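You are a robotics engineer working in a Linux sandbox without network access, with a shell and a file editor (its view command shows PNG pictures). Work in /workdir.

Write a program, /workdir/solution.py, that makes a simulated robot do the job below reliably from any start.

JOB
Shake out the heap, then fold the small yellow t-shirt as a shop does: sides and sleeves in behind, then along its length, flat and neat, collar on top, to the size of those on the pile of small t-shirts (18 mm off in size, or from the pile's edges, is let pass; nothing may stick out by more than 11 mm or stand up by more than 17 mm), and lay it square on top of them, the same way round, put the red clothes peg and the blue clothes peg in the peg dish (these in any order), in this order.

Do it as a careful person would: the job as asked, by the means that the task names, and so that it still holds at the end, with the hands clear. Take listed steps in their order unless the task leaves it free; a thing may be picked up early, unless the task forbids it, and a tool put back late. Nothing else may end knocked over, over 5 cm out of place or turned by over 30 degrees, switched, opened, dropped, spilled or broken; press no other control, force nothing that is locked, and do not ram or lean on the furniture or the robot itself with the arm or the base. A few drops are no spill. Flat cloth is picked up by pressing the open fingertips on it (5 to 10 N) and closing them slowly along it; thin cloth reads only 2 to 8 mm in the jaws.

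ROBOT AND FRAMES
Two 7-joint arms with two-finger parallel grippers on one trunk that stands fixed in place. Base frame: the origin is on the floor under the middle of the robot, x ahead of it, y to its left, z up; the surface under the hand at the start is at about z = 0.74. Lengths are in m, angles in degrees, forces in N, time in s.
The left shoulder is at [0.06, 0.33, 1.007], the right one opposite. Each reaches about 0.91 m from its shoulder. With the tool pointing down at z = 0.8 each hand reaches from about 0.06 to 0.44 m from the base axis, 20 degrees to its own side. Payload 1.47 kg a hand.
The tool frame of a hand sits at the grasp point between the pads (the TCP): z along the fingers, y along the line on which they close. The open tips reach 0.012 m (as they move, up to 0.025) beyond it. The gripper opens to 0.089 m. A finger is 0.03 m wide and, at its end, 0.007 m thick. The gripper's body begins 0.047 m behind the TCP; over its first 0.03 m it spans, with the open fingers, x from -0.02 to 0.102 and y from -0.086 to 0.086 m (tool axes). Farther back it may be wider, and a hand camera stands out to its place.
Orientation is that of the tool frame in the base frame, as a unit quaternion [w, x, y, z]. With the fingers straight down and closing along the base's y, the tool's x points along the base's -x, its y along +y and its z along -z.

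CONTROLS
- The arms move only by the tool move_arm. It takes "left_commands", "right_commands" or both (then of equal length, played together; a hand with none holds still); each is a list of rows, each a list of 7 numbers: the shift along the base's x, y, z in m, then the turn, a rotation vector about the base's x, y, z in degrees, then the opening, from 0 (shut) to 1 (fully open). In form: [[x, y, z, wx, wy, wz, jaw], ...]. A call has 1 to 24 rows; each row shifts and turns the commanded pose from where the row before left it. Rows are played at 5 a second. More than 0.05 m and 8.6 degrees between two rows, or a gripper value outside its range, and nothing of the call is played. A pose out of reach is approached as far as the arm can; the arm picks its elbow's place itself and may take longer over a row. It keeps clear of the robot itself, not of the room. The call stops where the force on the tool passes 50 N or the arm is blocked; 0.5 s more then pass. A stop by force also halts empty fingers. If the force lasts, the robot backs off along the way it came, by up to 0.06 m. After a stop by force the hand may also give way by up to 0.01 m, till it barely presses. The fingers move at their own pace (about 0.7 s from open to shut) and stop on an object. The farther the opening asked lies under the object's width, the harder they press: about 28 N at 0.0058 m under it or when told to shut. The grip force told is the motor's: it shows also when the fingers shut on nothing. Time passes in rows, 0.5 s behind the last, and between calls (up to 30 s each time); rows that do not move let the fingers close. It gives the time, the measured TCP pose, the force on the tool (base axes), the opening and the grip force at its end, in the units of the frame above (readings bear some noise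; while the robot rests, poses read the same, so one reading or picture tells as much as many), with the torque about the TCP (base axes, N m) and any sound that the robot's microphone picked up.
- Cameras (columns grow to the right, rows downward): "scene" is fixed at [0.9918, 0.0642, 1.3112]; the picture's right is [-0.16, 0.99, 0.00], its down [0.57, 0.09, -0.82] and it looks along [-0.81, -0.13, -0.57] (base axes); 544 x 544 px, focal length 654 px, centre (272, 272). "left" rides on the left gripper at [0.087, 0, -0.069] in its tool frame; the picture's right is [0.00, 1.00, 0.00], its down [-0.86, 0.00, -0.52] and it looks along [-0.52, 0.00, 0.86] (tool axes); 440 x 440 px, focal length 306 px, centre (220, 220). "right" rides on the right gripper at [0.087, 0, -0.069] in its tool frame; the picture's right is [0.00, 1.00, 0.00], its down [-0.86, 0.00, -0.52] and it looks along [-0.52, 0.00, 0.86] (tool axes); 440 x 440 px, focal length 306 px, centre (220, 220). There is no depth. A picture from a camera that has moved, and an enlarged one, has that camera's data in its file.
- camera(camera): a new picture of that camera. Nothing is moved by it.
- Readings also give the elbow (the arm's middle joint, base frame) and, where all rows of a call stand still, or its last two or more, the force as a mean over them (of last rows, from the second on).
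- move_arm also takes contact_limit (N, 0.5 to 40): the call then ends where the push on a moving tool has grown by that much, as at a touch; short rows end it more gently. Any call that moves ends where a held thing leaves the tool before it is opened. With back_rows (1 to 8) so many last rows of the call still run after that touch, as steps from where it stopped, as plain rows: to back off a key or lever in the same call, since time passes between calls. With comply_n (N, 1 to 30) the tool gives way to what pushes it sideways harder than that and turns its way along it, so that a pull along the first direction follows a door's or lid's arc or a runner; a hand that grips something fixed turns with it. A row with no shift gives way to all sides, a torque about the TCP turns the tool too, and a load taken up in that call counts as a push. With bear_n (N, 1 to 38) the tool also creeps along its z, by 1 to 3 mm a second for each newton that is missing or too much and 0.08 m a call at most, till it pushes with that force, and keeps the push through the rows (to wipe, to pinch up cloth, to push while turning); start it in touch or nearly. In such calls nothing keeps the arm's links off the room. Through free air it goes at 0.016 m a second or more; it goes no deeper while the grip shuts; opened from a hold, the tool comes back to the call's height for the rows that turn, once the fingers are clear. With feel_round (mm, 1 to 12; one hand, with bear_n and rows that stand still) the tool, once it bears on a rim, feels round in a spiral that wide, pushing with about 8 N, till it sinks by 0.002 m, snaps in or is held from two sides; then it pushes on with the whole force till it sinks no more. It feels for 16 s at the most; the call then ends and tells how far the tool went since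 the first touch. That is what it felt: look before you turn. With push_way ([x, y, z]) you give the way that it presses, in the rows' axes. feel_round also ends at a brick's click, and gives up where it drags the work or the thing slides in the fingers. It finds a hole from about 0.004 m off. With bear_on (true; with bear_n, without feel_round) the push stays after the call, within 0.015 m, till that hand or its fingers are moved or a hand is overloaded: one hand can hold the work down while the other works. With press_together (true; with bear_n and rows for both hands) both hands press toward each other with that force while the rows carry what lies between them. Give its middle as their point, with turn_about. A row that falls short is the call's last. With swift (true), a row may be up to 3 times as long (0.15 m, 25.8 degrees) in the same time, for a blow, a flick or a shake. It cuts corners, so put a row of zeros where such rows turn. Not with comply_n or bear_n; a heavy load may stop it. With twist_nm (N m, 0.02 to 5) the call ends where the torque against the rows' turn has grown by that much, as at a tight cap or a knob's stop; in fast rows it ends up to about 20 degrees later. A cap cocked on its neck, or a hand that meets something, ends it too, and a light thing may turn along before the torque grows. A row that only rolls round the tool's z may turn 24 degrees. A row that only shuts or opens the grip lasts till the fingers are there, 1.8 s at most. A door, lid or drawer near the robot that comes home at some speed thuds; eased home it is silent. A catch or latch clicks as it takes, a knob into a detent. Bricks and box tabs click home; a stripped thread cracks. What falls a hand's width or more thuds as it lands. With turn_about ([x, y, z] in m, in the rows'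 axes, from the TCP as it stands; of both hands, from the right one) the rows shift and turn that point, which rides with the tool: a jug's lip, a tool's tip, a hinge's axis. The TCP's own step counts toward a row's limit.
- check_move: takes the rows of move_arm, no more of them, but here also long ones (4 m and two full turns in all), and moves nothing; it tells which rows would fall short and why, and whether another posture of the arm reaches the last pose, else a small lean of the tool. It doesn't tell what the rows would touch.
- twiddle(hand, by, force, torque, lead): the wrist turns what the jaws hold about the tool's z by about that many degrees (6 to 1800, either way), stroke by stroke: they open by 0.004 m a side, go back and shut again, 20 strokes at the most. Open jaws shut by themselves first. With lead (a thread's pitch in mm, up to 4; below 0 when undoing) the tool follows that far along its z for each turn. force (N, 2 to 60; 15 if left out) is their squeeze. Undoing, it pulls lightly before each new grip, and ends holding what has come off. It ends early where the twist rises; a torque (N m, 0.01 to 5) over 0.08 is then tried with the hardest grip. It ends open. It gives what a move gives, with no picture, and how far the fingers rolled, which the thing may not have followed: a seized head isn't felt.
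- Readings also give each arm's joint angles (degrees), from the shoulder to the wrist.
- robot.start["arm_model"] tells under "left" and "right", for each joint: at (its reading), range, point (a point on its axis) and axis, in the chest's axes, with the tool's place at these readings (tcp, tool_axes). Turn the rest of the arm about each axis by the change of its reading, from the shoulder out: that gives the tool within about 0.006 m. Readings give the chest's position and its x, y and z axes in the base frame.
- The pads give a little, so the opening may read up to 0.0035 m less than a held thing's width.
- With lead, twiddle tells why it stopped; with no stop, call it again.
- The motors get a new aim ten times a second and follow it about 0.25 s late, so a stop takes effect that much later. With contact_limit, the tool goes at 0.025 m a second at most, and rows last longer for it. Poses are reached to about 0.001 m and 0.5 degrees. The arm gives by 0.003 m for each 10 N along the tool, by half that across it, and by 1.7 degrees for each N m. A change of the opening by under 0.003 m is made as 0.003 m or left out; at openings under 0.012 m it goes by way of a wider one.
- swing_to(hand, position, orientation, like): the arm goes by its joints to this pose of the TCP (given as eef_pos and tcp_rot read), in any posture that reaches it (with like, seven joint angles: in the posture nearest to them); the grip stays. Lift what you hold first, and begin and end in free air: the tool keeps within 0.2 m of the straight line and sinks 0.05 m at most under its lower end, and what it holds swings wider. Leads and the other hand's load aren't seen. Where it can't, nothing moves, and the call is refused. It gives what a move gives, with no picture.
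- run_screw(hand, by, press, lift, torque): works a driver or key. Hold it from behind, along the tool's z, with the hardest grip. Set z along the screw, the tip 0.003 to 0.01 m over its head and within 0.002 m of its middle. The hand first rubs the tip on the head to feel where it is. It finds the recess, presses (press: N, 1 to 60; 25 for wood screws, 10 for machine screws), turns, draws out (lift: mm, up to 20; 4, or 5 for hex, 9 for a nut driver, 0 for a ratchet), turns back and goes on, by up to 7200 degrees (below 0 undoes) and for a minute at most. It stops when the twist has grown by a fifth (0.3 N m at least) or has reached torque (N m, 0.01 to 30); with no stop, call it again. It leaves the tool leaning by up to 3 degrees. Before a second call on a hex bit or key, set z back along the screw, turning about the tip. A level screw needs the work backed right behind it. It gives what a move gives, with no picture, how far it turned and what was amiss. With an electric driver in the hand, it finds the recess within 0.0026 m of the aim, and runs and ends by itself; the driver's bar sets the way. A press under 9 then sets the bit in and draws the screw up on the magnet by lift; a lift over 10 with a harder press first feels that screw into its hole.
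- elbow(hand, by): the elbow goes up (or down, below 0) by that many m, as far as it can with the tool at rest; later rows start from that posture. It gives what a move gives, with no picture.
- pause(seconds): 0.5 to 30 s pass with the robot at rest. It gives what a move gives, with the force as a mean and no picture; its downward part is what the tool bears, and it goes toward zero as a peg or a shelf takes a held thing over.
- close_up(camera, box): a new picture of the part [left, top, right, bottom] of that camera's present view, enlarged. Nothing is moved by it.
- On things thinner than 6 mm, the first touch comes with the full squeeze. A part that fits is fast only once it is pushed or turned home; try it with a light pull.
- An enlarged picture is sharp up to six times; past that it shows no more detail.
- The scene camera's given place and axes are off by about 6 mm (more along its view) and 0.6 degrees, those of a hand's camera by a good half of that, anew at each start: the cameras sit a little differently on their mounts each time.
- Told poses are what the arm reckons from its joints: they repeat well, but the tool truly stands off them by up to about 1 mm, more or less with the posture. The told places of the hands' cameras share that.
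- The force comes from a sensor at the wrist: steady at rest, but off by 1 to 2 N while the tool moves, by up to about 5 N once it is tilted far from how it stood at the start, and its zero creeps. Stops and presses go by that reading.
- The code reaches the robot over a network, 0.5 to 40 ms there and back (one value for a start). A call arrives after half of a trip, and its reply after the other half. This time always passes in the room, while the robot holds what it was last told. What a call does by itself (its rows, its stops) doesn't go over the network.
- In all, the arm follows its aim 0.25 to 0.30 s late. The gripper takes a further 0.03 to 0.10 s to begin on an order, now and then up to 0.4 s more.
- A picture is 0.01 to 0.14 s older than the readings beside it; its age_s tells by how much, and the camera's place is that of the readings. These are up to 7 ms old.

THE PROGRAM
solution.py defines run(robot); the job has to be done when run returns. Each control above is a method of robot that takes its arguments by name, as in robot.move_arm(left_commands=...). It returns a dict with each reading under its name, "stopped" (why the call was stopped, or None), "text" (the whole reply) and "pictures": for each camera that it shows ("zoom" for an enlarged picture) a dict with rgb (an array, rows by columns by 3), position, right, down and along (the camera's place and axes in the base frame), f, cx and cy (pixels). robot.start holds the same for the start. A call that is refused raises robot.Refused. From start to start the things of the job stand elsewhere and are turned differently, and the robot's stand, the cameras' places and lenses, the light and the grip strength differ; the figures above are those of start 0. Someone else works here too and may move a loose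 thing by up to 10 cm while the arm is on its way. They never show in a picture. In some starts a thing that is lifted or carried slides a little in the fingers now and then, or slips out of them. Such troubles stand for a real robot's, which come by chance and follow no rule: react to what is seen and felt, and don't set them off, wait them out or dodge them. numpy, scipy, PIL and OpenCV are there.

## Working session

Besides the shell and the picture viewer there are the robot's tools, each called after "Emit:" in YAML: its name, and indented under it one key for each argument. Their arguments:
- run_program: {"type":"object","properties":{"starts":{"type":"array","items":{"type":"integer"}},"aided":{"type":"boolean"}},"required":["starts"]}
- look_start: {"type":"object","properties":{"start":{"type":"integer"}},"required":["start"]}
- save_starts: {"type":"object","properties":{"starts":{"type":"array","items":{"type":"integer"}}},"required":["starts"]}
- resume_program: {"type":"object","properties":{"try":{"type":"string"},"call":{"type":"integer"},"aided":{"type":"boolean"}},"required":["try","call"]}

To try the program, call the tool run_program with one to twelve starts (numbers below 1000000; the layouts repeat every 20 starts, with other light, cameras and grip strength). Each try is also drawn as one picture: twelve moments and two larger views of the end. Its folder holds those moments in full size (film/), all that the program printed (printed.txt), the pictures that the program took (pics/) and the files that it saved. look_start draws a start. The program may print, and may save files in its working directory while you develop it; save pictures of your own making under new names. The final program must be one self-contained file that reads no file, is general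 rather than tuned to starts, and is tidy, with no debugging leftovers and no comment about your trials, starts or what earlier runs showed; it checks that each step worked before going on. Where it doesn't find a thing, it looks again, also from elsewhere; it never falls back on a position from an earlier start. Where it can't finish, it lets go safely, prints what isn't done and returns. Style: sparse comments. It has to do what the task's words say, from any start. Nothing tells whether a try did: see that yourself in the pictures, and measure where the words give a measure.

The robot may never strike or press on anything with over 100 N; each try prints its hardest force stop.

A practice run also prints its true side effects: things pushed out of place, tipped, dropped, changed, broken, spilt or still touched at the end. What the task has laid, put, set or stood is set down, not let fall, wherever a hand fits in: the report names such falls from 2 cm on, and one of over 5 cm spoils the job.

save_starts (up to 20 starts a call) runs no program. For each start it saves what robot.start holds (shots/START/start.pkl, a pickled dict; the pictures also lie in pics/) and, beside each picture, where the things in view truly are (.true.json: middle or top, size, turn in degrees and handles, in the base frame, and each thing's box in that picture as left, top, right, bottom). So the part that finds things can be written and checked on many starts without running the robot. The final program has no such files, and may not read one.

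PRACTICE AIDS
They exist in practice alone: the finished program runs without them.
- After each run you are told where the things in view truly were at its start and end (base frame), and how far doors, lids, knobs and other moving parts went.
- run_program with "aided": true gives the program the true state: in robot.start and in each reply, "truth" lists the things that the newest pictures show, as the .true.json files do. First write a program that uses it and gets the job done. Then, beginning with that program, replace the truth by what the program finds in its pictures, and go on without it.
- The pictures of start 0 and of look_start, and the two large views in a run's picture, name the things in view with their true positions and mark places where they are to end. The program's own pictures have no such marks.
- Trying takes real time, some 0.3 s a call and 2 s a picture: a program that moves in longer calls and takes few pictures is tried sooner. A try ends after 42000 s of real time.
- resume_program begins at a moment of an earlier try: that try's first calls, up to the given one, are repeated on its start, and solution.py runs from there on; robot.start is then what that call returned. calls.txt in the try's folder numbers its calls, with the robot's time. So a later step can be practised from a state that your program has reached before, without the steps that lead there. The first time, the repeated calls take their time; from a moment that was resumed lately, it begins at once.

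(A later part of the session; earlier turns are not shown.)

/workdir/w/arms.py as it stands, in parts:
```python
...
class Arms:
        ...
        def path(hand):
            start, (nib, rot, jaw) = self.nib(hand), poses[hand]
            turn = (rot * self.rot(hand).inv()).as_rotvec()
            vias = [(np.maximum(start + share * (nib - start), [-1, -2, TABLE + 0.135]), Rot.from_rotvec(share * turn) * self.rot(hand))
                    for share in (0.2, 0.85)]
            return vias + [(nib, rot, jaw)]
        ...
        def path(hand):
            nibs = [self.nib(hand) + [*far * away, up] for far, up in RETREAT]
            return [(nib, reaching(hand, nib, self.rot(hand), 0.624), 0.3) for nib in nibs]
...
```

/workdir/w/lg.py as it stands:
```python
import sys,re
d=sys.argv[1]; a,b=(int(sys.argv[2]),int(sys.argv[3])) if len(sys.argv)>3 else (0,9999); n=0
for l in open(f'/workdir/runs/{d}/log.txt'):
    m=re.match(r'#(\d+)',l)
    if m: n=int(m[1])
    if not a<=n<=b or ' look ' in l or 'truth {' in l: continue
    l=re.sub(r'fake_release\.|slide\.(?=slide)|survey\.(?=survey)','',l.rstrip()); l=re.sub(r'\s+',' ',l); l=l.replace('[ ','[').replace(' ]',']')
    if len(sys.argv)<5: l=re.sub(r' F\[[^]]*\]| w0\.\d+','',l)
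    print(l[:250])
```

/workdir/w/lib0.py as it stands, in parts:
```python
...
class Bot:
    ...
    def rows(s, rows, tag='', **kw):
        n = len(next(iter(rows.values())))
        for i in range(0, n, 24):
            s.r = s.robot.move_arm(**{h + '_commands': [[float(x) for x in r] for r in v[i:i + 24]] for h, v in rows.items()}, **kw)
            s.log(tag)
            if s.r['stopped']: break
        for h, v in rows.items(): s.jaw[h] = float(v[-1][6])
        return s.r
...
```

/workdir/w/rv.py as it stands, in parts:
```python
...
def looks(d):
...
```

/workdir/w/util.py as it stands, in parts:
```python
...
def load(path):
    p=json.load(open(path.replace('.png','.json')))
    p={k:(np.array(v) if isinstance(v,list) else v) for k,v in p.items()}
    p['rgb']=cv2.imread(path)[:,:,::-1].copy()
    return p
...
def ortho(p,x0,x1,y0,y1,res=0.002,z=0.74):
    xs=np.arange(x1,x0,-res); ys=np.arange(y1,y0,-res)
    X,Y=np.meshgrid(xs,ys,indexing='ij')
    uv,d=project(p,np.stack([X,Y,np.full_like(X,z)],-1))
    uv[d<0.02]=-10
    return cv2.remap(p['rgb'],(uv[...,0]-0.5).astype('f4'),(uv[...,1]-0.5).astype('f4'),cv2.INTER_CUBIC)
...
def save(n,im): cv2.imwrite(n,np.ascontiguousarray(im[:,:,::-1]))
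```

```bash
cd /workdir; ls runs/024_start601 runs/024_start601/pics | head -80; cat w/rv.py; python3 w/lg.py 024_start601 119 142 F | cut -c1-220
```

```text
runs/024_start601:
calls.txt
film
film.png
log.txt
pics
printed.txt
solution.py

runs/024_start601/pics:
000_left.json
000_left.png
000_right.json
000_right.png
000_scene.json
000_scene.png
005_right.json
005_right.png
007_right.json
007_right.png
009_right.json
009_right.png
012_right.json
012_right.png
014_right.json
014_right.png
029_right.json
029_right.png
049_right.json
049_right.png
070_right.json
070_right.png
087_right.json
087_right.png
095_right.json
095_right.png
104_right.json
104_right.png
111_right.json
111_right.png
116_right.json
116_right.png
118_right.json
118_right.png
120_right.json
120_right.png
130_right.json
130_right.png
138_right.json
138_right.png
146_right.json
146_right.png
148_right.json
148_right.png
156_right.json
156_right.png
168_right.json
168_right.png
170_right.json
170_right.png
173_right.json
173_right.png
175_right.json
175_right.png
183_right.json
183_right.png
185_right.json
185_right.png
187_right.json
187_right.png
189_right.json
189_right.png
199_right.json
199_right.png
202_right.json
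202_right.png
208_right.json
208_right.png
210_right.json
210_right.png
import sys; sys.path.insert(0,'/workdir/w')
from util import *
import re
def looks(d):
    fs=sorted(f for f in glob.glob(d+'/pics/*.png') if not os.path.basename(f).startswith('000'))
    L=open(d+'/log.txt').read().split('\n'); out=[]; tag='start'
    for i,l in enumerate(L):
        m=re.match(r'#(\d+) look (\w+)',l)
        if m and m[2]!='start':
            t=eval(L[i+1].split('truth ')[1]) if 'truth {' in L[i+1] else None
            out.append((int(m[1]),m[2],t,tag))
        m=re.match(r'#(\d+) \[.*?\] ([\w.]+)',l)
        if m: tag=m[2]
    return [(f,)+o for f,o in zip(fs,out)]
def tile(f,n,cam,t,tag,size,box,name='',marks=True):
    p=load(f); res=(box[1]-box[0])/size
    if cam!='right': im=cv2.resize(p['rgb'],(size,size),interpolation=cv2.INTER_AREA)
    else:
        if 'transfer' in tag or 'place' in tag:
            c=p['position']; box=(c[0]-0.2,c[0]+0.3,c[1]-0.22,c[1]+0.28); res=0.5/size; z=0.78
        else: z=0.745
        im=ortho(p,*box,res,z)[:size,:size].copy()
        if t and marks:
            for nm,q in zip(['H1','H2','S1','S2','N'],t['own_corners']+[t['neck']]):
                uv=(int((box[3]-q[1])/res),int((box[1]-q[0])/res)); cv2.circle(im,uv,2,(255,0,255),-1); cv2.putText(im,nm,(uv[0]+3,uv[1]),0,0.35,(255,0,255),1)
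    cv2.putText(im,f"{name} #{n} {tag.split('.')[0]} {(t['lies_open'],t['top_z']) if t else ''}",(4,14),0,0.42,(0,0,255),1)
    return im
if __name__=='__main__':
    run=sys.argv[1]; size=int(sys.argv[3]); sel=eval(sys.argv[4]); rows=[]; W=float(sys.argv[5]) if len(sys.argv)>5 else 0.64
    for s in sys.argv[2].split(','):
        d=f'/workdir/runs/{run}_start{s}' if run!='-' else f'/workdir/runs/{s}'; ls=looks(d)
        c=load(next(l for l in ls if l[2]=='right')[0])['position']; cx=c[0]+0.12; cy=c[1]+0.04
        box=(cx-W/2,cx+W/2,cy-W/2,cy+W/2)
        rows.append([tile(*l,size,box,s) for i,l in enumerate(ls) if sel(i,l)])
    n=max(map(len,rows))
    save('/workdir/w/a.png',np.vstack([np.hstack(r+[r[0]*0]*(n-len(r))) for r in rows]))
#119 [215.8s/5487] dev_shirt.stack.packet.find.peek.travel r:[0.506 -0.163 1.048] F[-0.2 -0.7 -0.1] w0.0888 J[-7 -23 29 136 -1 36 24]
packet [0.564 -0.164] -157.9312 0.236 0.2126
#121 [218.3s/5496] dev_shirt.stack.scoop.travel l:[0.43 -0.132 0.851] F[0.1 0.3 0.] w0.0496 J[36 22 20 118 -74 29 42] r:[0.489 -0.273 0.848] F[0.3 -0.7 0.1] w0.05 J[7 -4 5 151 68 10 14]
#122 [220.5s/5543] dev_shirt.stack.scoop l:[0.431 -0.133 0.779] F[0.1 0.1 0.3] w0.0496 J[39 32 16 115 -87 28 54] r:[0.487 -0.272 0.776] F[0.2 -0.6 0.5] w0.05 J[8 11 4 143 108 9 -28]
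#123 [223.6s/5687] dev_shirt.stack.scoop l:[0.448 -0.125 0.769] F[-0.3 -0.4 2.3] w0.0036 J[37 33 15 114 -91 25 57] r:[0.505 -0.265 0.767] F[0. -0.8 3.8] w0.0056 J[9 15 4 138 111 8 -30]
#124 [225.4s/5746] dev_shirt.stack.scoop.release l:[0.419 -0.137 0.837] F[0.2 0.2 -0.2] w0.0268 J[37 23 20 118 -77 28 46] r:[0.475 -0.277 0.835] F[-0.5 -0.6 0.1] w0.0264 J[7 -4 6 152 76 9 6]
#125 [227.0s/5750] dev_shirt.stack.park.travel l:[0.559 0.18 1.044] F[-0.1 0.4 0.9] w0.0888 J[6 9 12 94 -2 78 18]
#126 [229.2s/5758] dev_shirt.stack.packet.find.peek.travel r:[0.506 -0.164 1.048] F[0. -0.3 0.1] w0.0888 J[-10 -24 32 136 2 36 21]
packet [0.571 -0.16] -157.0016 0.2336 0.2132
#128 [231.1s/5767] dev_shirt.stack.scoop.travel l:[0.442 -0.13 0.849] F[-0.1 0.2 0.1] w0.05 J[35 23 19 117 -73 29 41] r:[0.499 -0.269 0.846] F[0. -0.5 0.6] w0.05 J[-1 -2 12 149 68 11 13]
#129 [232.4s/5793] dev_shirt.stack.scoop l:[0.443 -0.129 0.779] F[0.2 0.4 0.1] w0.05 J[39 32 15 114 -87 27 55] r:[0.5 -0.268 0.777] F[0. -0.5 -0.2] w0.05 J[0 13 13 141 104 7 -25]
#130 [240.1s/6241] dev_shirt.stack.scoop l:[0.46 -0.122 0.77] F[-1.1 0.6 4.5] w0.0068 J[38 34 14 113 -89 25 55] r:[0.517 -0.261 0.767] F[-0.4 -1.2 3.3] w0.006 J[1 17 12 136 107 6 -28]
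#131 [243.1s/6359] dev_shirt.stack.lay_on_pile.carry l:[0.58 -0.07 1.03] F[-0.5 0.2 -0.2] w0.0064 J[-9 33 58 85 -21 57 -19] r:[0.638 -0.209 1.031] F[-0.1 -0.3 -0.3] w0.0048 J[20 24 -13 75 9 82 74]
#132 [246.7s/6479] dev_shirt.stack.lay_on_pile.carry l:[0.323 -0.443 1.025] F[0.3 0. -0.5] w0.006 J[51 50 38 60 -46 38 29] r:[0.391 -0.584 1.033] F[0. -0.4 -0.4] w0.0048 J[-2 -11 -33 115 -4 78 31]
#133 [250.5s/6613] dev_shirt.stack.lay_on_pile.carry l:[0.517 -0.352 0.819] F[-0.8 -0.5 3.1] w0.0064 J[36 69 35 58 -47 26 12] r:[0.584 -0.492 0.822] F[-0.3 -0.5 0.4] w0.0048 J[4 29 -26 105 20 53 33]
#134 [252.2s/6666] dev_shirt.stack.lay_on_pile.release l:[0.545 -0.338 0.887] F[0.5 0.3 0.] w0.0264 J[34 64 39 56 -43 34 6] r:[0.613 -0.479 0.892] F[-0.1 -0.5 0.3] w0.0268 J[5 28 -26 95 17 64 38]
#135 [254.8s/6679] dev_shirt.stack.misfit.park.travel l:[0.56 0.179 1.045] F[-0.4 0.1 0.3] w0.0888 J[-20 11 42 94 -7 78 22]
#136 [256.9s/6685] dev_shirt.stack.misfit.packet.find.peek.travel r:[0.426 -0.46 1.089] F[-0.3 -0.4 0.2] w0.0884 J[10 -46 -28 143 -16 49 -8]
 thing small folded green t-shirt [0.479, -0.466, 0.771] -58.0 0
#138 [258.2s/6689] dev_shirt.stack.misfit.packet.find.peek.travel r:[0.402 -0.399 1.089] F[0. -0.6 0.4] w0.0884 J[10 -53 -18 148 -15 53 0]
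packet [0.464 -0.4] 50.7444 0.2009 0.2762
RESULT [-0.006 -0.036 -0.016 0.128] (array([0.007, 0.063]), np.float64(25.291070168734848)) [0.201 0.276]
WORST 0.1285
#140 [260.2s/6696] dev_shirt.stereo.peek.travel r:[0.41 -0.52 1.036] F[0. -0.2 0.1] w0.0884 J[9 -46 -39 147 -19 43 -17]
#141 [261.6s/6699] dev_shirt.stereo.peek.travel.raise_elbow r:[0.409 -0.52 1.036] F[-0.3 -0.5 0.1] w0.0884 J[-22 -36 -12 147 15 42 -42]
 > right hand out of reach, approached as far as the arm can: row 1
 thing red patch plug [0.678, -0.723, 0.747] -149.0 90
```

View /workdir/runs/024_start601/film.png

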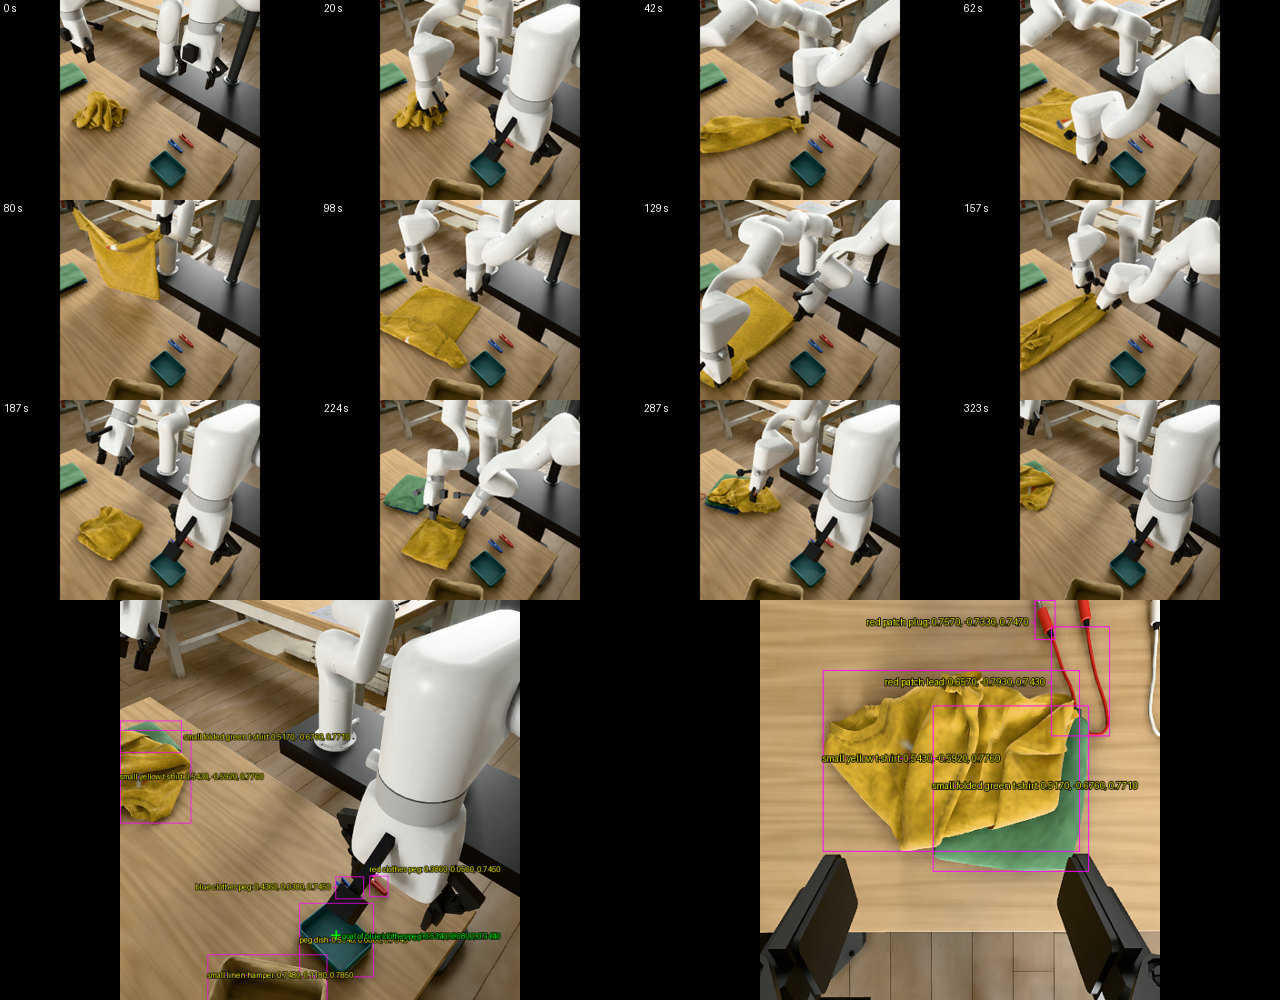

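```bash
cd /workdir; cat > w/pk.py <<'EOF'
import sys; sys.path.insert(0,'/workdir/w')
from rv import *
run=sys.argv[1]; size=int(sys.argv[3]); sel=eval(sys.argv[4]); W=float(sys.argv[5]); rows=[]
for s in sys.argv[2].split(','):
    d=f'/workdir/runs/{run}_start{s}'; row=[]
    ls=[l for l in looks(d)]
    L=open(d+'/log.txt').read().split('\n'); tags={int(m[1]):m[2] for m in (re.match(r'#(\d+) look \w+ (\S+)',l) for l in L) if m}
    ls=[(f,n,cam,t,tags[n]) for f,n,cam,t,_ in ls if t]
    for f,n,cam,t,tag in sel(ls):
        c=t['centre']; im=ortho(load(f),c[0]-W/2,c[0]+W/2,c[1]-W/2,c[1]+W/2,W/size,c[2])[:size,:size].copy()
        for nm,q in zip(['H1','H2','S1','S2','N'],t['own_corners']+[t['neck']]):
            uv=(int((c[1]+W/2-q[1])/W*size),int((c[0]+W/2-q[0])/W*size)); cv2.circle(im,uv,2,(255,0,255),-1); cv2.putText(im,nm,(uv[0]+3,uv[1]),0,0.35,(255,0,255),1)
        cv2.putText(im,f"{s} #{n} top {t['top_z']}",(4,14),0,0.45,(0,0,255),1); row.append(im)
    rows.append(row)
n=max(map(len,rows)); z=np.zeros((size,size,3),'u1')
save('/workdir/w/a.png',np.vstack([np.hstack(r+[z]*(n-len(r))) for r in rows]))
EOF
rm -f w/a.png; python3 w/pk.py 024 601,602,603,616,617 300 "lambda ls:[l for l in ls if 'stack.packet' in l[4]][:4]+[l for l in ls if 'misfit' in l[4]][:1]" 0.36
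```

```text
(no output)
```

View /workdir/w/a.png

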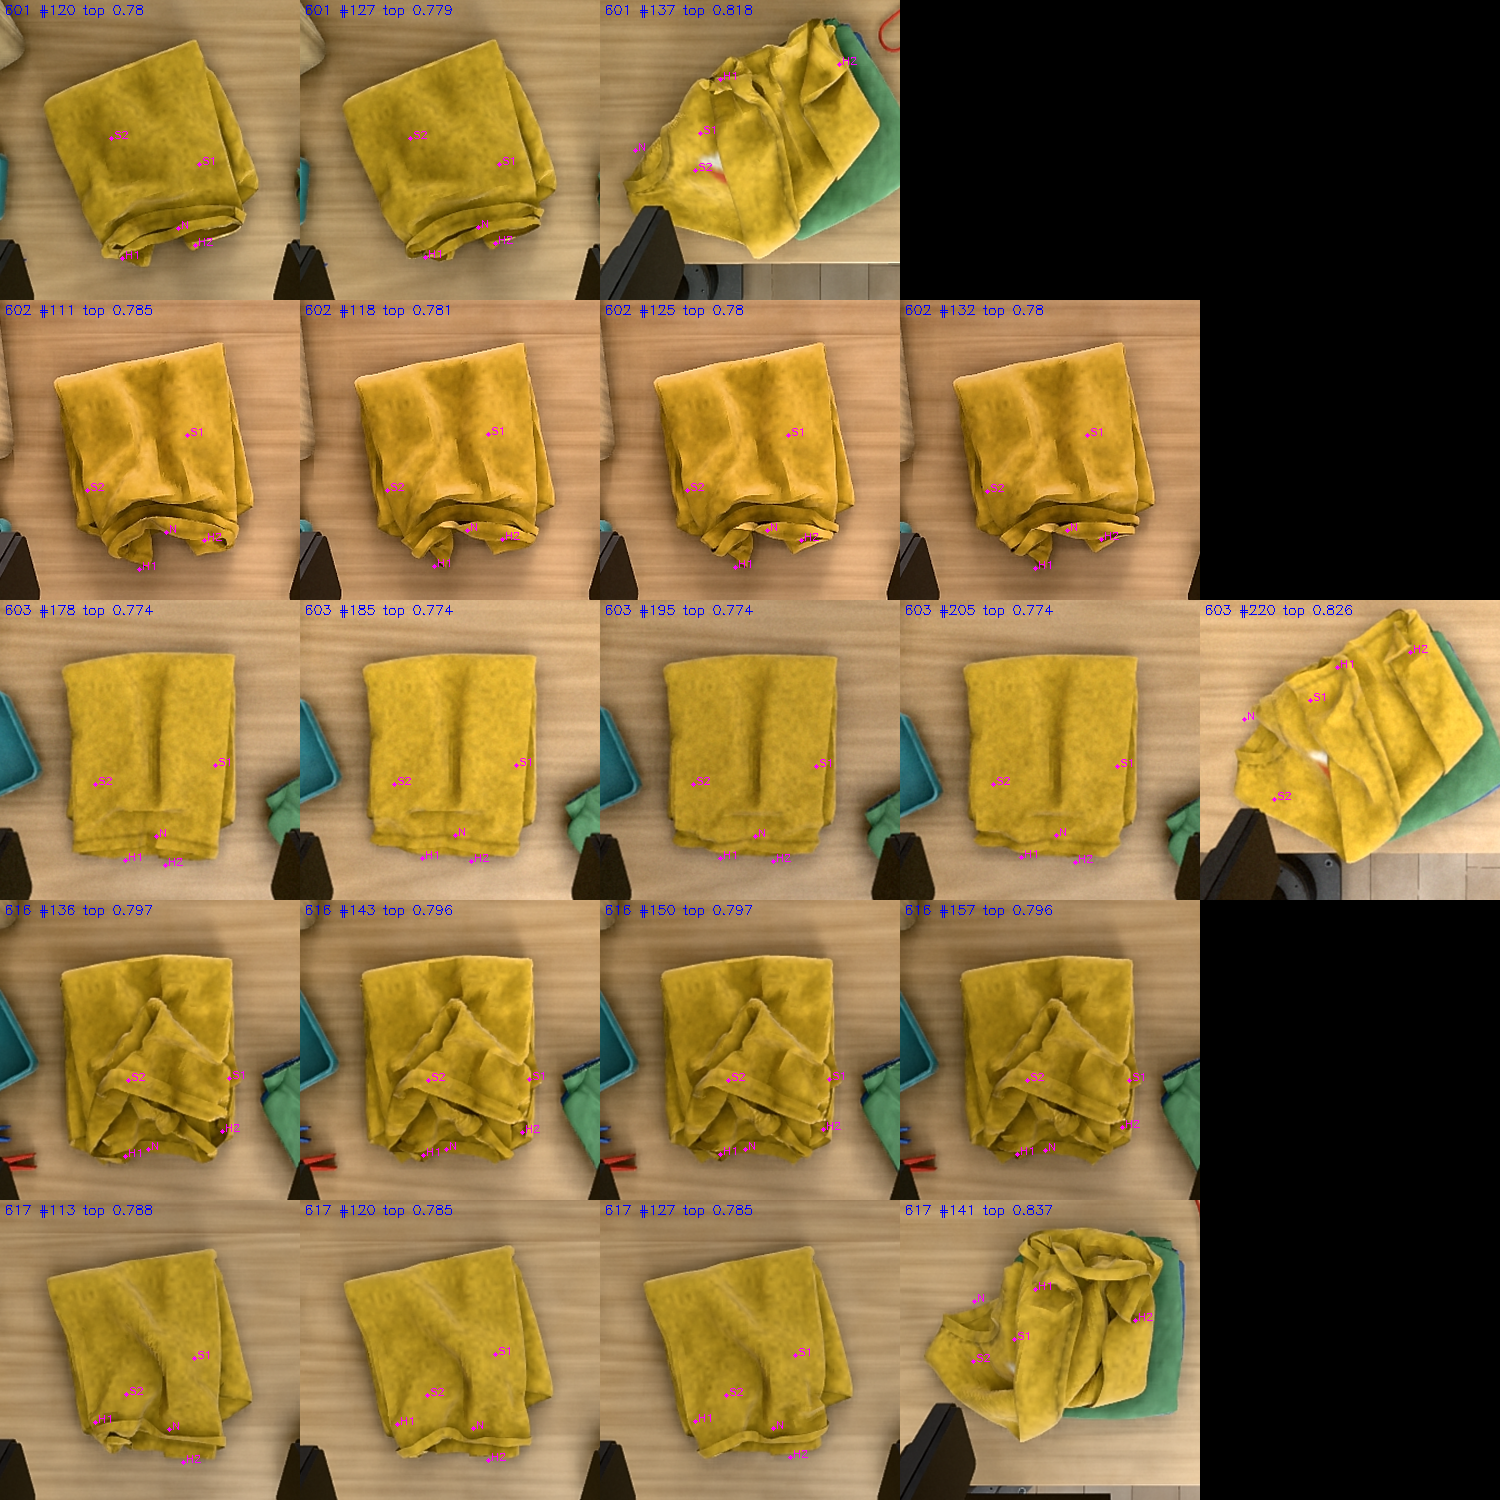

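```bash
cd /workdir; sed -n '/def lay_on_pile/,/def do_shirt/p' w/job_v2.py; sed -n '/def outward/,/^def pusher/p' w/head_v2.py; for d in runs/022_*; do echo "== $d"; grep -h "^RESULT" $d/log.txt | cut -c1-150; grep "stack.*pinch l:\|stack.*scoop l:\|lay_on.*pinch l:" $d/log.txt | sed 's/ J\[[^]]*\]//g; s/\s\+/ /g' | cut -c1-170 | grep "w0.00" ; done
```

```text
    def lay_on_pile(self, packet, base, aim):
        """Lifts the folded shirt by its fold and lays it on the pile, collar end first; tells whether it was held."""
        arms = self.arms
        middle, u, length, _ = packet
        grips = self.pinch_end(middle, u, base, fold=True)
        if not grips:
            return True
        centre, reach = np.mean(list(grips.values()), 0), (grips['left'] - grips['right']) / 2
        drop, ahead = length - 0.012, self.pile_axis

        def both(stops, step=0.045):
            return arms.carry({h: [at(xy + side * reach, z) for xy, z in stops] for h, side in zip(HANDS, (1, -1))}, step)

        high, top = PILE + drop + 0.02, aim + (length / 2 + 0.016) * ahead
        held = both([(centre + 0.02 * u, base + 0.05), (centre + 0.045 * u, base + 0.14), (centre + 0.06 * u, high)])
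        if held:
            reach = norm(reach) * leftof(ahead)
            arms.grip.update(outward(aim - 0.1 * ahead + reach, reach))
            lay = (0.02, drop - 0.005), (0.45 * drop, 0.7 * drop), (0.85 * drop, 0.33 * drop), (drop, 0.035), (drop + 0.012, 0.016)
            held = both([(top + share * (centre + 0.06 * u - top), high) for share in (0.12, 0.03, 0)]) \
                and both([(top - back * ahead, PILE + z) for back, z in lay], 0.035)
        if held:
            arms.release(HANDS, -ahead)
        for hand in [] if held else arms.holding(HANDS):
            self.park([h for h in HANDS if h != hand])
            self.trail(hand)
        return held

    def misfit(self):
        """How far the four edges of the shirt lie beyond those of the pile: near, right, far and left."""
        spots = (self.shirt.edge - self.pile) @ np.array([self.pile_axis, leftof(self.pile_axis)]).T
        return np.r_[-np.percentile(spots, 3, 0), np.percentile(spots, 97, 0)] - np.tile(self.size / 2, 2)

    def stack(self, packet):
        """Brings the pile within reach of both hands and lays the shirt on it; gives the worst edge's error."""
        self.find_pile(around(self.pile, 0.2))
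        berth, beside = self.berth()
        packet = self.turn_round(packet, *beside)
        for _ in range(6):
            if self.strain(self.pile, self.pile_axis) < 0.008 and self.pile[0] > self.edge + 0.08:
                break
            self.push_pile(*berth)
        packet, base, shift, worst = self.packet(packet[0], angle(packet[1])), 0., np.zeros(2), np.inf
        for attempt in range(4):
            if not self.lay_on_pile(packet, base, self.pile + shift):
                return np.inf
            self.park(['left'])
            seen = self.packet(self.pile, angle(self.pile_axis), PILE)
            if norm(seen[0] - self.pile) > 0.1:
                packet = self.packet(seen[0], angle(packet[1]))
                continue
            packet, base, edges = seen, PILE, self.misfit()
            frame = np.array([self.pile_axis, leftof(self.pile_axis)])
            self.load = frame @ (packet[0] - self.pile), wrap(angle(packet[1]) - angle(self.pile_axis))
            off, worst = (edges[2:] - edges[:2]) / 2, np.abs(edges).max()
            say('RESULT', edges, off, self.load, packet[2:])
            if worst < 0.011 + 0.002 * attempt or np.abs(off).max() < 0.006 and abs(self.load[1]) < 4:
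                break
            shift = shift - np.clip(off, -0.015, 0.015) @ frame * 0.7
        return worst

    def do_shirt(self):
def outward(xy, v):
    """Orientations for two hands side by side along v, their cameras facing apart."""
    return {'left': facing(min(angle(v), azimuth('left', xy) + 158)), 'right': facing(angle(-v))}


def pusher(xy, normal, lean, roll):
== runs/022_start400
== runs/022_start401
== runs/022_start402
RESULT [0.013 0.002 0.006 0.004] [-0.004  0.001] (array([-0.001, -0.002]), np.float64(0.974367390266309)) (np.float64(0.24708134887558109), np.float64
#117 [214.7s/6456] do_shirt.stack.lay_on_pile.pinch_end.pinch l:[ 0.584 -0.15 0.783] F[ 0.2 -0.4 0.1] w0.0039 r:[ 0.614 -0.288 0.782] F[-0.2 0.3 0.5] w0.0044
== runs/022_start403
== runs/022_start405
RESULT [0.011 0.023 0.001 0.013] [-0.005 -0.005] (array([-0.003, -0.005]), np.float64(-1.5147028978538515)) (np.float64(0.24149379955229183), np.float
#197 [371.0s/10848] do_shirt.stack.lay_on_pile.pinch_end.pinch l:[ 0.645 -0.104 0.785] F[-0.2 -0.3 -0.4] w0.0032 r:[ 0.686 -0.241 0.782] F[0.9 0.2 0. ] w0.0028
== runs/022_start407
== runs/022_start408
RESULT [0.015 0.023 0.004 0.027] [-0.005  0.002] (array([-0.003,  0.   ]), np.float64(-1.2843761468311357)) (np.float64(0.24956146980878186), np.float
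#108 [198.7s/5721] do_shirt.stack.lay_on_pile.pinch_end.pinch l:[ 0.63 -0.111 0.785] F[0.3 0.3 0.2] w0.0025 r:[ 0.661 -0.249 0.782] F[ 0.6 0.4 -0.3] w0.0043
== runs/022_start410
== runs/022_start411
== runs/022_start413
== runs/022_start414
== runs/022_start417
```

```bash
cd /workdir; ls runs | sed 's/_start.*//' | uniq -c | tr '\n' ' '; for f in w/e6.py w/e7.py w/e8.py w/e9.py w/e10.py w/e11.py w/e12.py; do echo "#### $f"; grep -n "def \|\"\"\"" $f | head -20; done; grep -h "truth {" runs/024_start603/log.txt | tail -12 | cut -c1-420
```

```text
      1 002       1 003       6 004       6 005      12 006       2 007      12 008       1 009       1 010       1 011       1 012       1 013       1 014       1 015       1 016       1 017      12 018      10 019      10 020      12 021      12 022      12 023      12 024 #### w/e6.py
3:    def __init__(s, robot):
6:    def look(s, cam='right'):
8:    def stereo(s, c, z=0.):
13:    def box(s, u):
18:    def go(s, stops, step=0.03):
20:    def pull(s, u, gap):
28:    def sidedrag(s):
38:def run(robot):
#### w/e7.py
3:    def __init__(s, robot):
6:    def look(s, cam='right'):
8:    def stereo(s, c, z=0.):
13:    def box(s, u):
18:    def go(s, stops, step=0.03):
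20:    def pull(s, u, gap):
28:    def sidedrag(s):
38:    def flip(s, u):
50:def run(robot):
#### w/e8.py
3:    def __init__(s, robot):
6:    def look(s, cam='right'):
8:    def stereo(s, c, z=0.):
13:    def box(s, u):
18:    def go(s, stops, step=0.03):
20:    def pose(s, p, u, roll):
23:    def scoop(s, e, u, roll=35, w=0.05, deep=0.022):
30:    def over(s, u):
41:    def hang(s, u):
48:        def P(x, z, roll): p = at(s.pc + x * pu, z); return p, reaching('right', p, tilt(angle(pu), roll) * facing(angle(pu) + 90))
54:def run(robot):
#### w/e9.py
3:    def __init__(s, robot):
6:    def look(s, cam='right'):
8:    def stereo(s, c, z=0.):
13:    def box(s, u):
18:    def go(s, stops, step=0.03):
20:    def scoop(s, e, n, heading, roll=35, w=0.05, deep=0.026):
28:    def pull(s, u, gap):
36:    def turn(s, u):
40:        def P(y, z, roll): p = at(e - y * v, z); return p, reaching('right', p, tilt(angle(-v), roll) * facing(h))
48:def run(robot):
#### w/e10.py
3:    def __init__(s, robot):
6:    def look(s, cam='right'):
8:    def stereo(s, c, z=0.):
13:    def box(s, u):
18:    def go(s, stops, step=0.03):
20:    def tow(s, u, R=0.1, H=0.125, tail=0.03):
24:        def stop(pivot, th, z, under=0., L=0.19):
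42:def run(robot):
#### w/e11.py
3:    def __init__(s, robot):
6:    def look(s, cam='right'):
8:    def stereo(s, c, z=0.):
13:    def box(s, u):
18:    def go(s, stops, step=0.03):
20:    def slide(s, c, h, stops, force=4):
29:    def over(s, H=0.09):
39:def run(robot):
#### w/e12.py
2:def frame(blob, guess):
15:    def __init__(s, robot):
18:    def look(s, cam='right'):
20:    def stereo(s, c, z=0.):
25:    def go(s, stops, step=0.03):
27:    def slide(s, c, h, stops, force=3.5):
34:    def over(s, c, u, L, H=0.09):
42:    def flip(s, f, u, L):
52:def run(robot):
   truth {'centre': [0.492, -0.385, 0.782], 'corners': [[0.654, -0.459, 0.794], [0.488, -0.221, 0.742], [0.353, -0.375, 0.781], [0.51, -0.541, 0.789]], 'top_z': 0.826, 'own_corners': [[0.591, -0.37, 0.814], [0.609, -0.457, 0.807], [0.551, -0.337, 0.786], [0.432, -0.294, 0.746]], 'lies_open': 0.33, 'neck': [0.528, -0.258, 0.742]}
   truth {'centre': [0.492, -0.385, 0.782], 'corners': [[0.654, -0.459, 0.794], [0.488, -0.221, 0.742], [0.353, -0.375, 0.781], [0.51, -0.541, 0.789]], 'top_z': 0.826, 'own_corners': [[0.591, -0.37, 0.814], [0.609, -0.457, 0.807], [0.551, -0.337, 0.786], [0.432, -0.294, 0.746]], 'lies_open': 0.33, 'neck': [0.528, -0.258, 0.742]}
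   truth {'centre': [0.494, -0.384, 0.781], 'corners': [[0.657, -0.461, 0.785], [0.488, -0.22, 0.742], [0.358, -0.372, 0.783], [0.511, -0.538, 0.792]], 'top_z': 0.819, 'own_corners': [[0.603, -0.371, 0.799], [0.63, -0.406, 0.796], [0.551, -0.337, 0.786], [0.432, -0.294, 0.746]], 'lies_open': 0.33, 'neck': [0.529, -0.255, 0.742]}
   truth {'centre': [0.494, -0.384, 0.781], 'corners': [[0.657, -0.461, 0.785], [0.488, -0.22, 0.742], [0.358, -0.372, 0.783], [0.511, -0.538, 0.792]], 'top_z': 0.819, 'own_corners': [[0.603, -0.371, 0.799], [0.63, -0.406, 0.796], [0.551, -0.337, 0.786], [0.432, -0.294, 0.746]], 'lies_open': 0.33, 'neck': [0.529, -0.255, 0.742]}
   truth {'centre': [0.494, -0.384, 0.781], 'corners': [[0.657, -0.461, 0.785], [0.488, -0.22, 0.742], [0.358, -0.372, 0.783], [0.511, -0.538, 0.792]], 'top_z': 0.819, 'own_corners': [[0.603, -0.371, 0.799], [0.63, -0.406, 0.796], [0.551, -0.337, 0.786], [0.432, -0.294, 0.746]], 'lies_open': 0.33, 'neck': [0.529, -0.255, 0.742]}
   truth {'centre': [0.494, -0.384, 0.781], 'corners': [[0.657, -0.461, 0.785], [0.488, -0.22, 0.742], [0.358, -0.372, 0.783], [0.511, -0.538, 0.792]], 'top_z': 0.819, 'own_corners': [[0.603, -0.371, 0.799], [0.63, -0.406, 0.796], [0.551, -0.337, 0.786], [0.432, -0.294, 0.746]], 'lies_open': 0.33, 'neck': [0.529, -0.255, 0.742]}
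   truth {'centre': [0.622, -0.566, 0.78], 'corners': [[0.74, -0.705, 0.785], [0.681, -0.412, 0.742], [0.501, -0.501, 0.773], [0.573, -0.714, 0.791]], 'top_z': 0.818, 'own_corners': [[0.727, -0.596, 0.799], [0.738, -0.644, 0.795], [0.692, -0.545, 0.786], [0.601, -0.465, 0.745]], 'lies_open': 0.34, 'neck': [0.708, -0.46, 0.742]}
   truth {'centre': [0.622, -0.566, 0.78], 'corners': [[0.74, -0.705, 0.785], [0.681, -0.412, 0.742], [0.501, -0.501, 0.773], [0.573, -0.714, 0.791]], 'top_z': 0.818, 'own_corners': [[0.727, -0.596, 0.799], [0.738, -0.644, 0.795], [0.692, -0.545, 0.786], [0.601, -0.465, 0.745]], 'lies_open': 0.34, 'neck': [0.708, -0.46, 0.742]}
   truth {'centre': [0.623, -0.595, 0.78], 'corners': [[0.741, -0.735, 0.784], [0.681, -0.443, 0.742], [0.501, -0.53, 0.772], [0.574, -0.743, 0.791]], 'top_z': 0.818, 'own_corners': [[0.729, -0.625, 0.799], [0.739, -0.674, 0.795], [0.694, -0.575, 0.785], [0.602, -0.497, 0.744]], 'lies_open': 0.33, 'neck': [0.707, -0.493, 0.742]}
   truth {'centre': [0.623, -0.595, 0.78], 'corners': [[0.741, -0.735, 0.784], [0.681, -0.443, 0.742], [0.501, -0.53, 0.772], [0.574, -0.743, 0.791]], 'top_z': 0.818, 'own_corners': [[0.729, -0.625, 0.799], [0.739, -0.674, 0.795], [0.694, -0.575, 0.785], [0.602, -0.497, 0.744]], 'lies_open': 0.33, 'neck': [0.707, -0.493, 0.742]}
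   truth {'centre': [0.623, -0.595, 0.78], 'corners': [[0.741, -0.735, 0.784], [0.681, -0.443, 0.742], [0.501, -0.53, 0.772], [0.574, -0.743, 0.791]], 'top_z': 0.818, 'own_corners': [[0.729, -0.625, 0.799], [0.739, -0.674, 0.795], [0.694, -0.575, 0.785], [0.602, -0.497, 0.744]], 'lies_open': 0.33, 'neck': [0.707, -0.493, 0.742]}
   truth {'centre': [0.623, -0.595, 0.78], 'corners': [[0.741, -0.735, 0.784], [0.681, -0.443, 0.742], [0.501, -0.53, 0.772], [0.574, -0.743, 0.791]], 'top_z': 0.818, 'own_corners': [[0.729, -0.625, 0.799], [0.739, -0.674, 0.795], [0.694, -0.575, 0.785], [0.602, -0.497, 0.744]], 'lies_open': 0.33, 'neck': [0.707, -0.493, 0.742]}
```

```bash
cd /workdir; for n in 402 405 408; do echo == $n; grep -h "^packet\|^RESULT\|^pile\|truth {" runs/022_start$n/log.txt | grep -B4 -A3 "^RESULT" | sed 's/np.float64//g' | cut -c1-400; done; ls runs/022_start402 runs/01[0-7]* | head -60
```

```text
== 402
   truth {'centre': [0.515, -0.235, 0.752], 'corners': [[0.629, -0.31, 0.765], [0.597, -0.129, 0.76], [0.365, -0.19, 0.747], [0.4, -0.335, 0.751]], 'top_z': 0.785, 'own_corners': [[0.393, -0.268, 0.742], [0.396, -0.298, 0.741], [0.532, -0.263, 0.759], [0.484, -0.177, 0.75]], 'lies_open': 0.26, 'neck': [0.418, -0.254, 0.742]}
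packet [ 0.499 -0.241] -167.9205 0.2445 0.1905
   truth {'centre': [0.407, -0.496, 0.797], 'corners': [[0.528, -0.574, 0.793], [0.496, -0.37, 0.79], [0.29, -0.431, 0.795], [0.321, -0.611, 0.8]], 'top_z': 0.819, 'own_corners': [[0.517, -0.403, 0.791], [0.537, -0.539, 0.803], [0.425, -0.539, 0.795], [0.435, -0.419, 0.797]], 'lies_open': 0.26, 'neck': [0.522, -0.486, 0.797]}
packet [ 0.413 -0.499] 12.8339 0.2471 0.1994
RESULT [0.013 0.002 0.006 0.004] [-0.004  0.001] (array([-0.001, -0.002]), (0.974367390266309)) ((0.24708134887558109), (0.19941793181492468))
   truth {'centre': [0.407, -0.496, 0.797], 'corners': [[0.528, -0.574, 0.793], [0.496, -0.37, 0.79], [0.29, -0.431, 0.795], [0.321, -0.611, 0.8]], 'top_z': 0.819, 'own_corners': [[0.517, -0.403, 0.791], [0.537, -0.539, 0.803], [0.425, -0.539, 0.795], [0.435, -0.419, 0.797]], 'lies_open': 0.26, 'neck': [0.522, -0.486, 0.797]}
packet [ 0.413 -0.499] 12.8423 0.2474 0.1994
pile [ 0.414 -0.496] 11.8679 [0.228 0.203]
== 405
   truth {'centre': [0.578, -0.19, 0.752], 'corners': [[0.706, -0.258, 0.76], [0.653, -0.074, 0.754], [0.471, -0.094, 0.746], [0.473, -0.307, 0.743]], 'top_z': 0.776, 'own_corners': [[0.476, -0.216, 0.744], [0.46, -0.265, 0.742], [0.566, -0.254, 0.744], [0.512, -0.128, 0.757]], 'lies_open': 0.27, 'neck': [0.477, -0.23, 0.743]}
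packet [ 0.567 -0.196] -167.8034 0.2448 0.2049
   truth {'centre': [0.525, -0.436, 0.795], 'corners': [[0.65, -0.515, 0.79], [0.598, -0.303, 0.794], [0.398, -0.364, 0.792], [0.445, -0.555, 0.793]], 'top_z': 0.819, 'own_corners': [[0.609, -0.369, 0.794], [0.65, -0.515, 0.79], [0.601, -0.486, 0.804], [0.567, -0.353, 0.801]], 'lies_open': 0.28, 'neck': [0.637, -0.426, 0.784]}
packet [ 0.528 -0.44 ] 13.056 0.2415 0.2222
RESULT [0.011 0.023 0.001 0.013] [-0.005 -0.005] (array([-0.003, -0.005]), (-1.5147028978538515)) ((0.24149379955229183), (0.222163313791775))
   truth {'centre': [0.525, -0.436, 0.795], 'corners': [[0.65, -0.515, 0.79], [0.598, -0.303, 0.794], [0.398, -0.364, 0.792], [0.445, -0.555, 0.793]], 'top_z': 0.819, 'own_corners': [[0.609, -0.369, 0.794], [0.65, -0.515, 0.79], [0.601, -0.486, 0.804], [0.567, -0.353, 0.801]], 'lies_open': 0.28, 'neck': [0.637, -0.426, 0.784]}
   truth {'centre': [0.528, -0.44, 0.795], 'corners': [[0.658, -0.511, 0.793], [0.596, -0.312, 0.791], [0.401, -0.378, 0.792], [0.451, -0.553, 0.795]], 'top_z': 0.825, 'own_corners': [[0.611, -0.376, 0.794], [0.658, -0.511, 0.793], [0.599, -0.475, 0.801], [0.569, -0.362, 0.801]], 'lies_open': 0.27, 'neck': [0.635, -0.435, 0.788]}
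   truth {'centre': [0.529, -0.443, 0.795], 'corners': [[0.658, -0.513, 0.794], [0.597, -0.318, 0.791], [0.411, -0.377, 0.803], [0.452, -0.555, 0.796]], 'top_z': 0.825, 'own_corners': [[0.613, -0.379, 0.795], [0.658, -0.513, 0.794], [0.598, -0.472, 0.8], [0.571, -0.368, 0.801]], 'lies_open': 0.26, 'neck': [0.637, -0.438, 0.787]}
== 408
   truth {'centre': [0.56, -0.2, 0.752], 'corners': [[0.679, -0.274, 0.747], [0.636, -0.087, 0.763], [0.403, -0.158, 0.743], [0.443, -0.311, 0.742]], 'top_z': 0.779, 'own_corners': [[0.43, -0.216, 0.742], [0.434, -0.262, 0.742], [0.583, -0.23, 0.755], [0.551, -0.171, 0.759]], 'lies_open': 0.27, 'neck': [0.469, -0.215, 0.741]}
packet [ 0.542 -0.201] -169.1171 0.2492 0.2036
   truth {'centre': [0.458, -0.47, 0.796], 'corners': [[0.59, -0.551, 0.778], [0.53, -0.325, 0.77], [0.334, -0.435, 0.8], [0.375, -0.595, 0.784]], 'top_z': 0.83, 'own_corners': [[0.509, -0.336, 0.778], [0.594, -0.54, 0.779], [0.484, -0.522, 0.796], [0.486, -0.383, 0.795]], 'lies_open': 0.3, 'neck': [0.571, -0.467, 0.783]}
packet [ 0.453 -0.469] 15.9653 0.2496 0.2332
RESULT [0.015 0.023 0.004 0.027] [-0.005  0.002] (array([-0.003,  0.   ]), (-1.2843761468311357)) ((0.24956146980878186), (0.23323602442304409))
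   truth {'centre': [0.458, -0.47, 0.796], 'corners': [[0.59, -0.551, 0.778], [0.53, -0.325, 0.77], [0.334, -0.435, 0.8], [0.375, -0.595, 0.784]], 'top_z': 0.83, 'own_corners': [[0.509, -0.336, 0.778], [0.594, -0.54, 0.779], [0.484, -0.522, 0.796], [0.486, -0.383, 0.795]], 'lies_open': 0.3, 'neck': [0.571, -0.467, 0.783]}
   truth {'centre': [0.459, -0.471, 0.795], 'corners': [[0.589, -0.552, 0.774], [0.524, -0.321, 0.77], [0.339, -0.428, 0.799], [0.375, -0.593, 0.794]], 'top_z': 0.827, 'own_corners': [[0.509, -0.336, 0.777], [0.594, -0.541, 0.775], [0.485, -0.524, 0.797], [0.485, -0.389, 0.793]], 'lies_open': 0.29, 'neck': [0.568, -0.469, 0.783]}
   truth {'centre': [0.46, -0.472, 0.795], 'corners': [[0.589, -0.553, 0.773], [0.524, -0.321, 0.77], [0.332, -0.442, 0.794], [0.376, -0.592, 0.797]], 'top_z': 0.829, 'own_corners': [[0.509, -0.336, 0.776], [0.594, -0.542, 0.774], [0.486, -0.524, 0.796], [0.486, -0.39, 0.793]], 'lies_open': 0.3, 'neck': [0.568, -0.469, 0.783]}
runs/010_start0:
calls.txt
film.png
log.txt
printed.txt
solution.py

runs/011_start2:
calls.txt
film.png
log.txt
printed.txt
solution.py

runs/012_start2:
calls.txt
film.png
log.txt
printed.txt
solution.py

runs/013_start2:
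calls.txt
film.png
log.txt
printed.txt
solution.py

runs/014_start2:
calls.txt
film.png
log.txt
printed.txt
solution.py

runs/015_start2:
calls.txt
film.png
log.txt
printed.txt
solution.py

runs/016_start2:
calls.txt
film.png
log.txt
printed.txt
solution.py

runs/017_start2:
calls.txt
film.png
log.txt
printed.txt
solution.py

runs/022_start402:
calls.txt
film.png
log.txt
```

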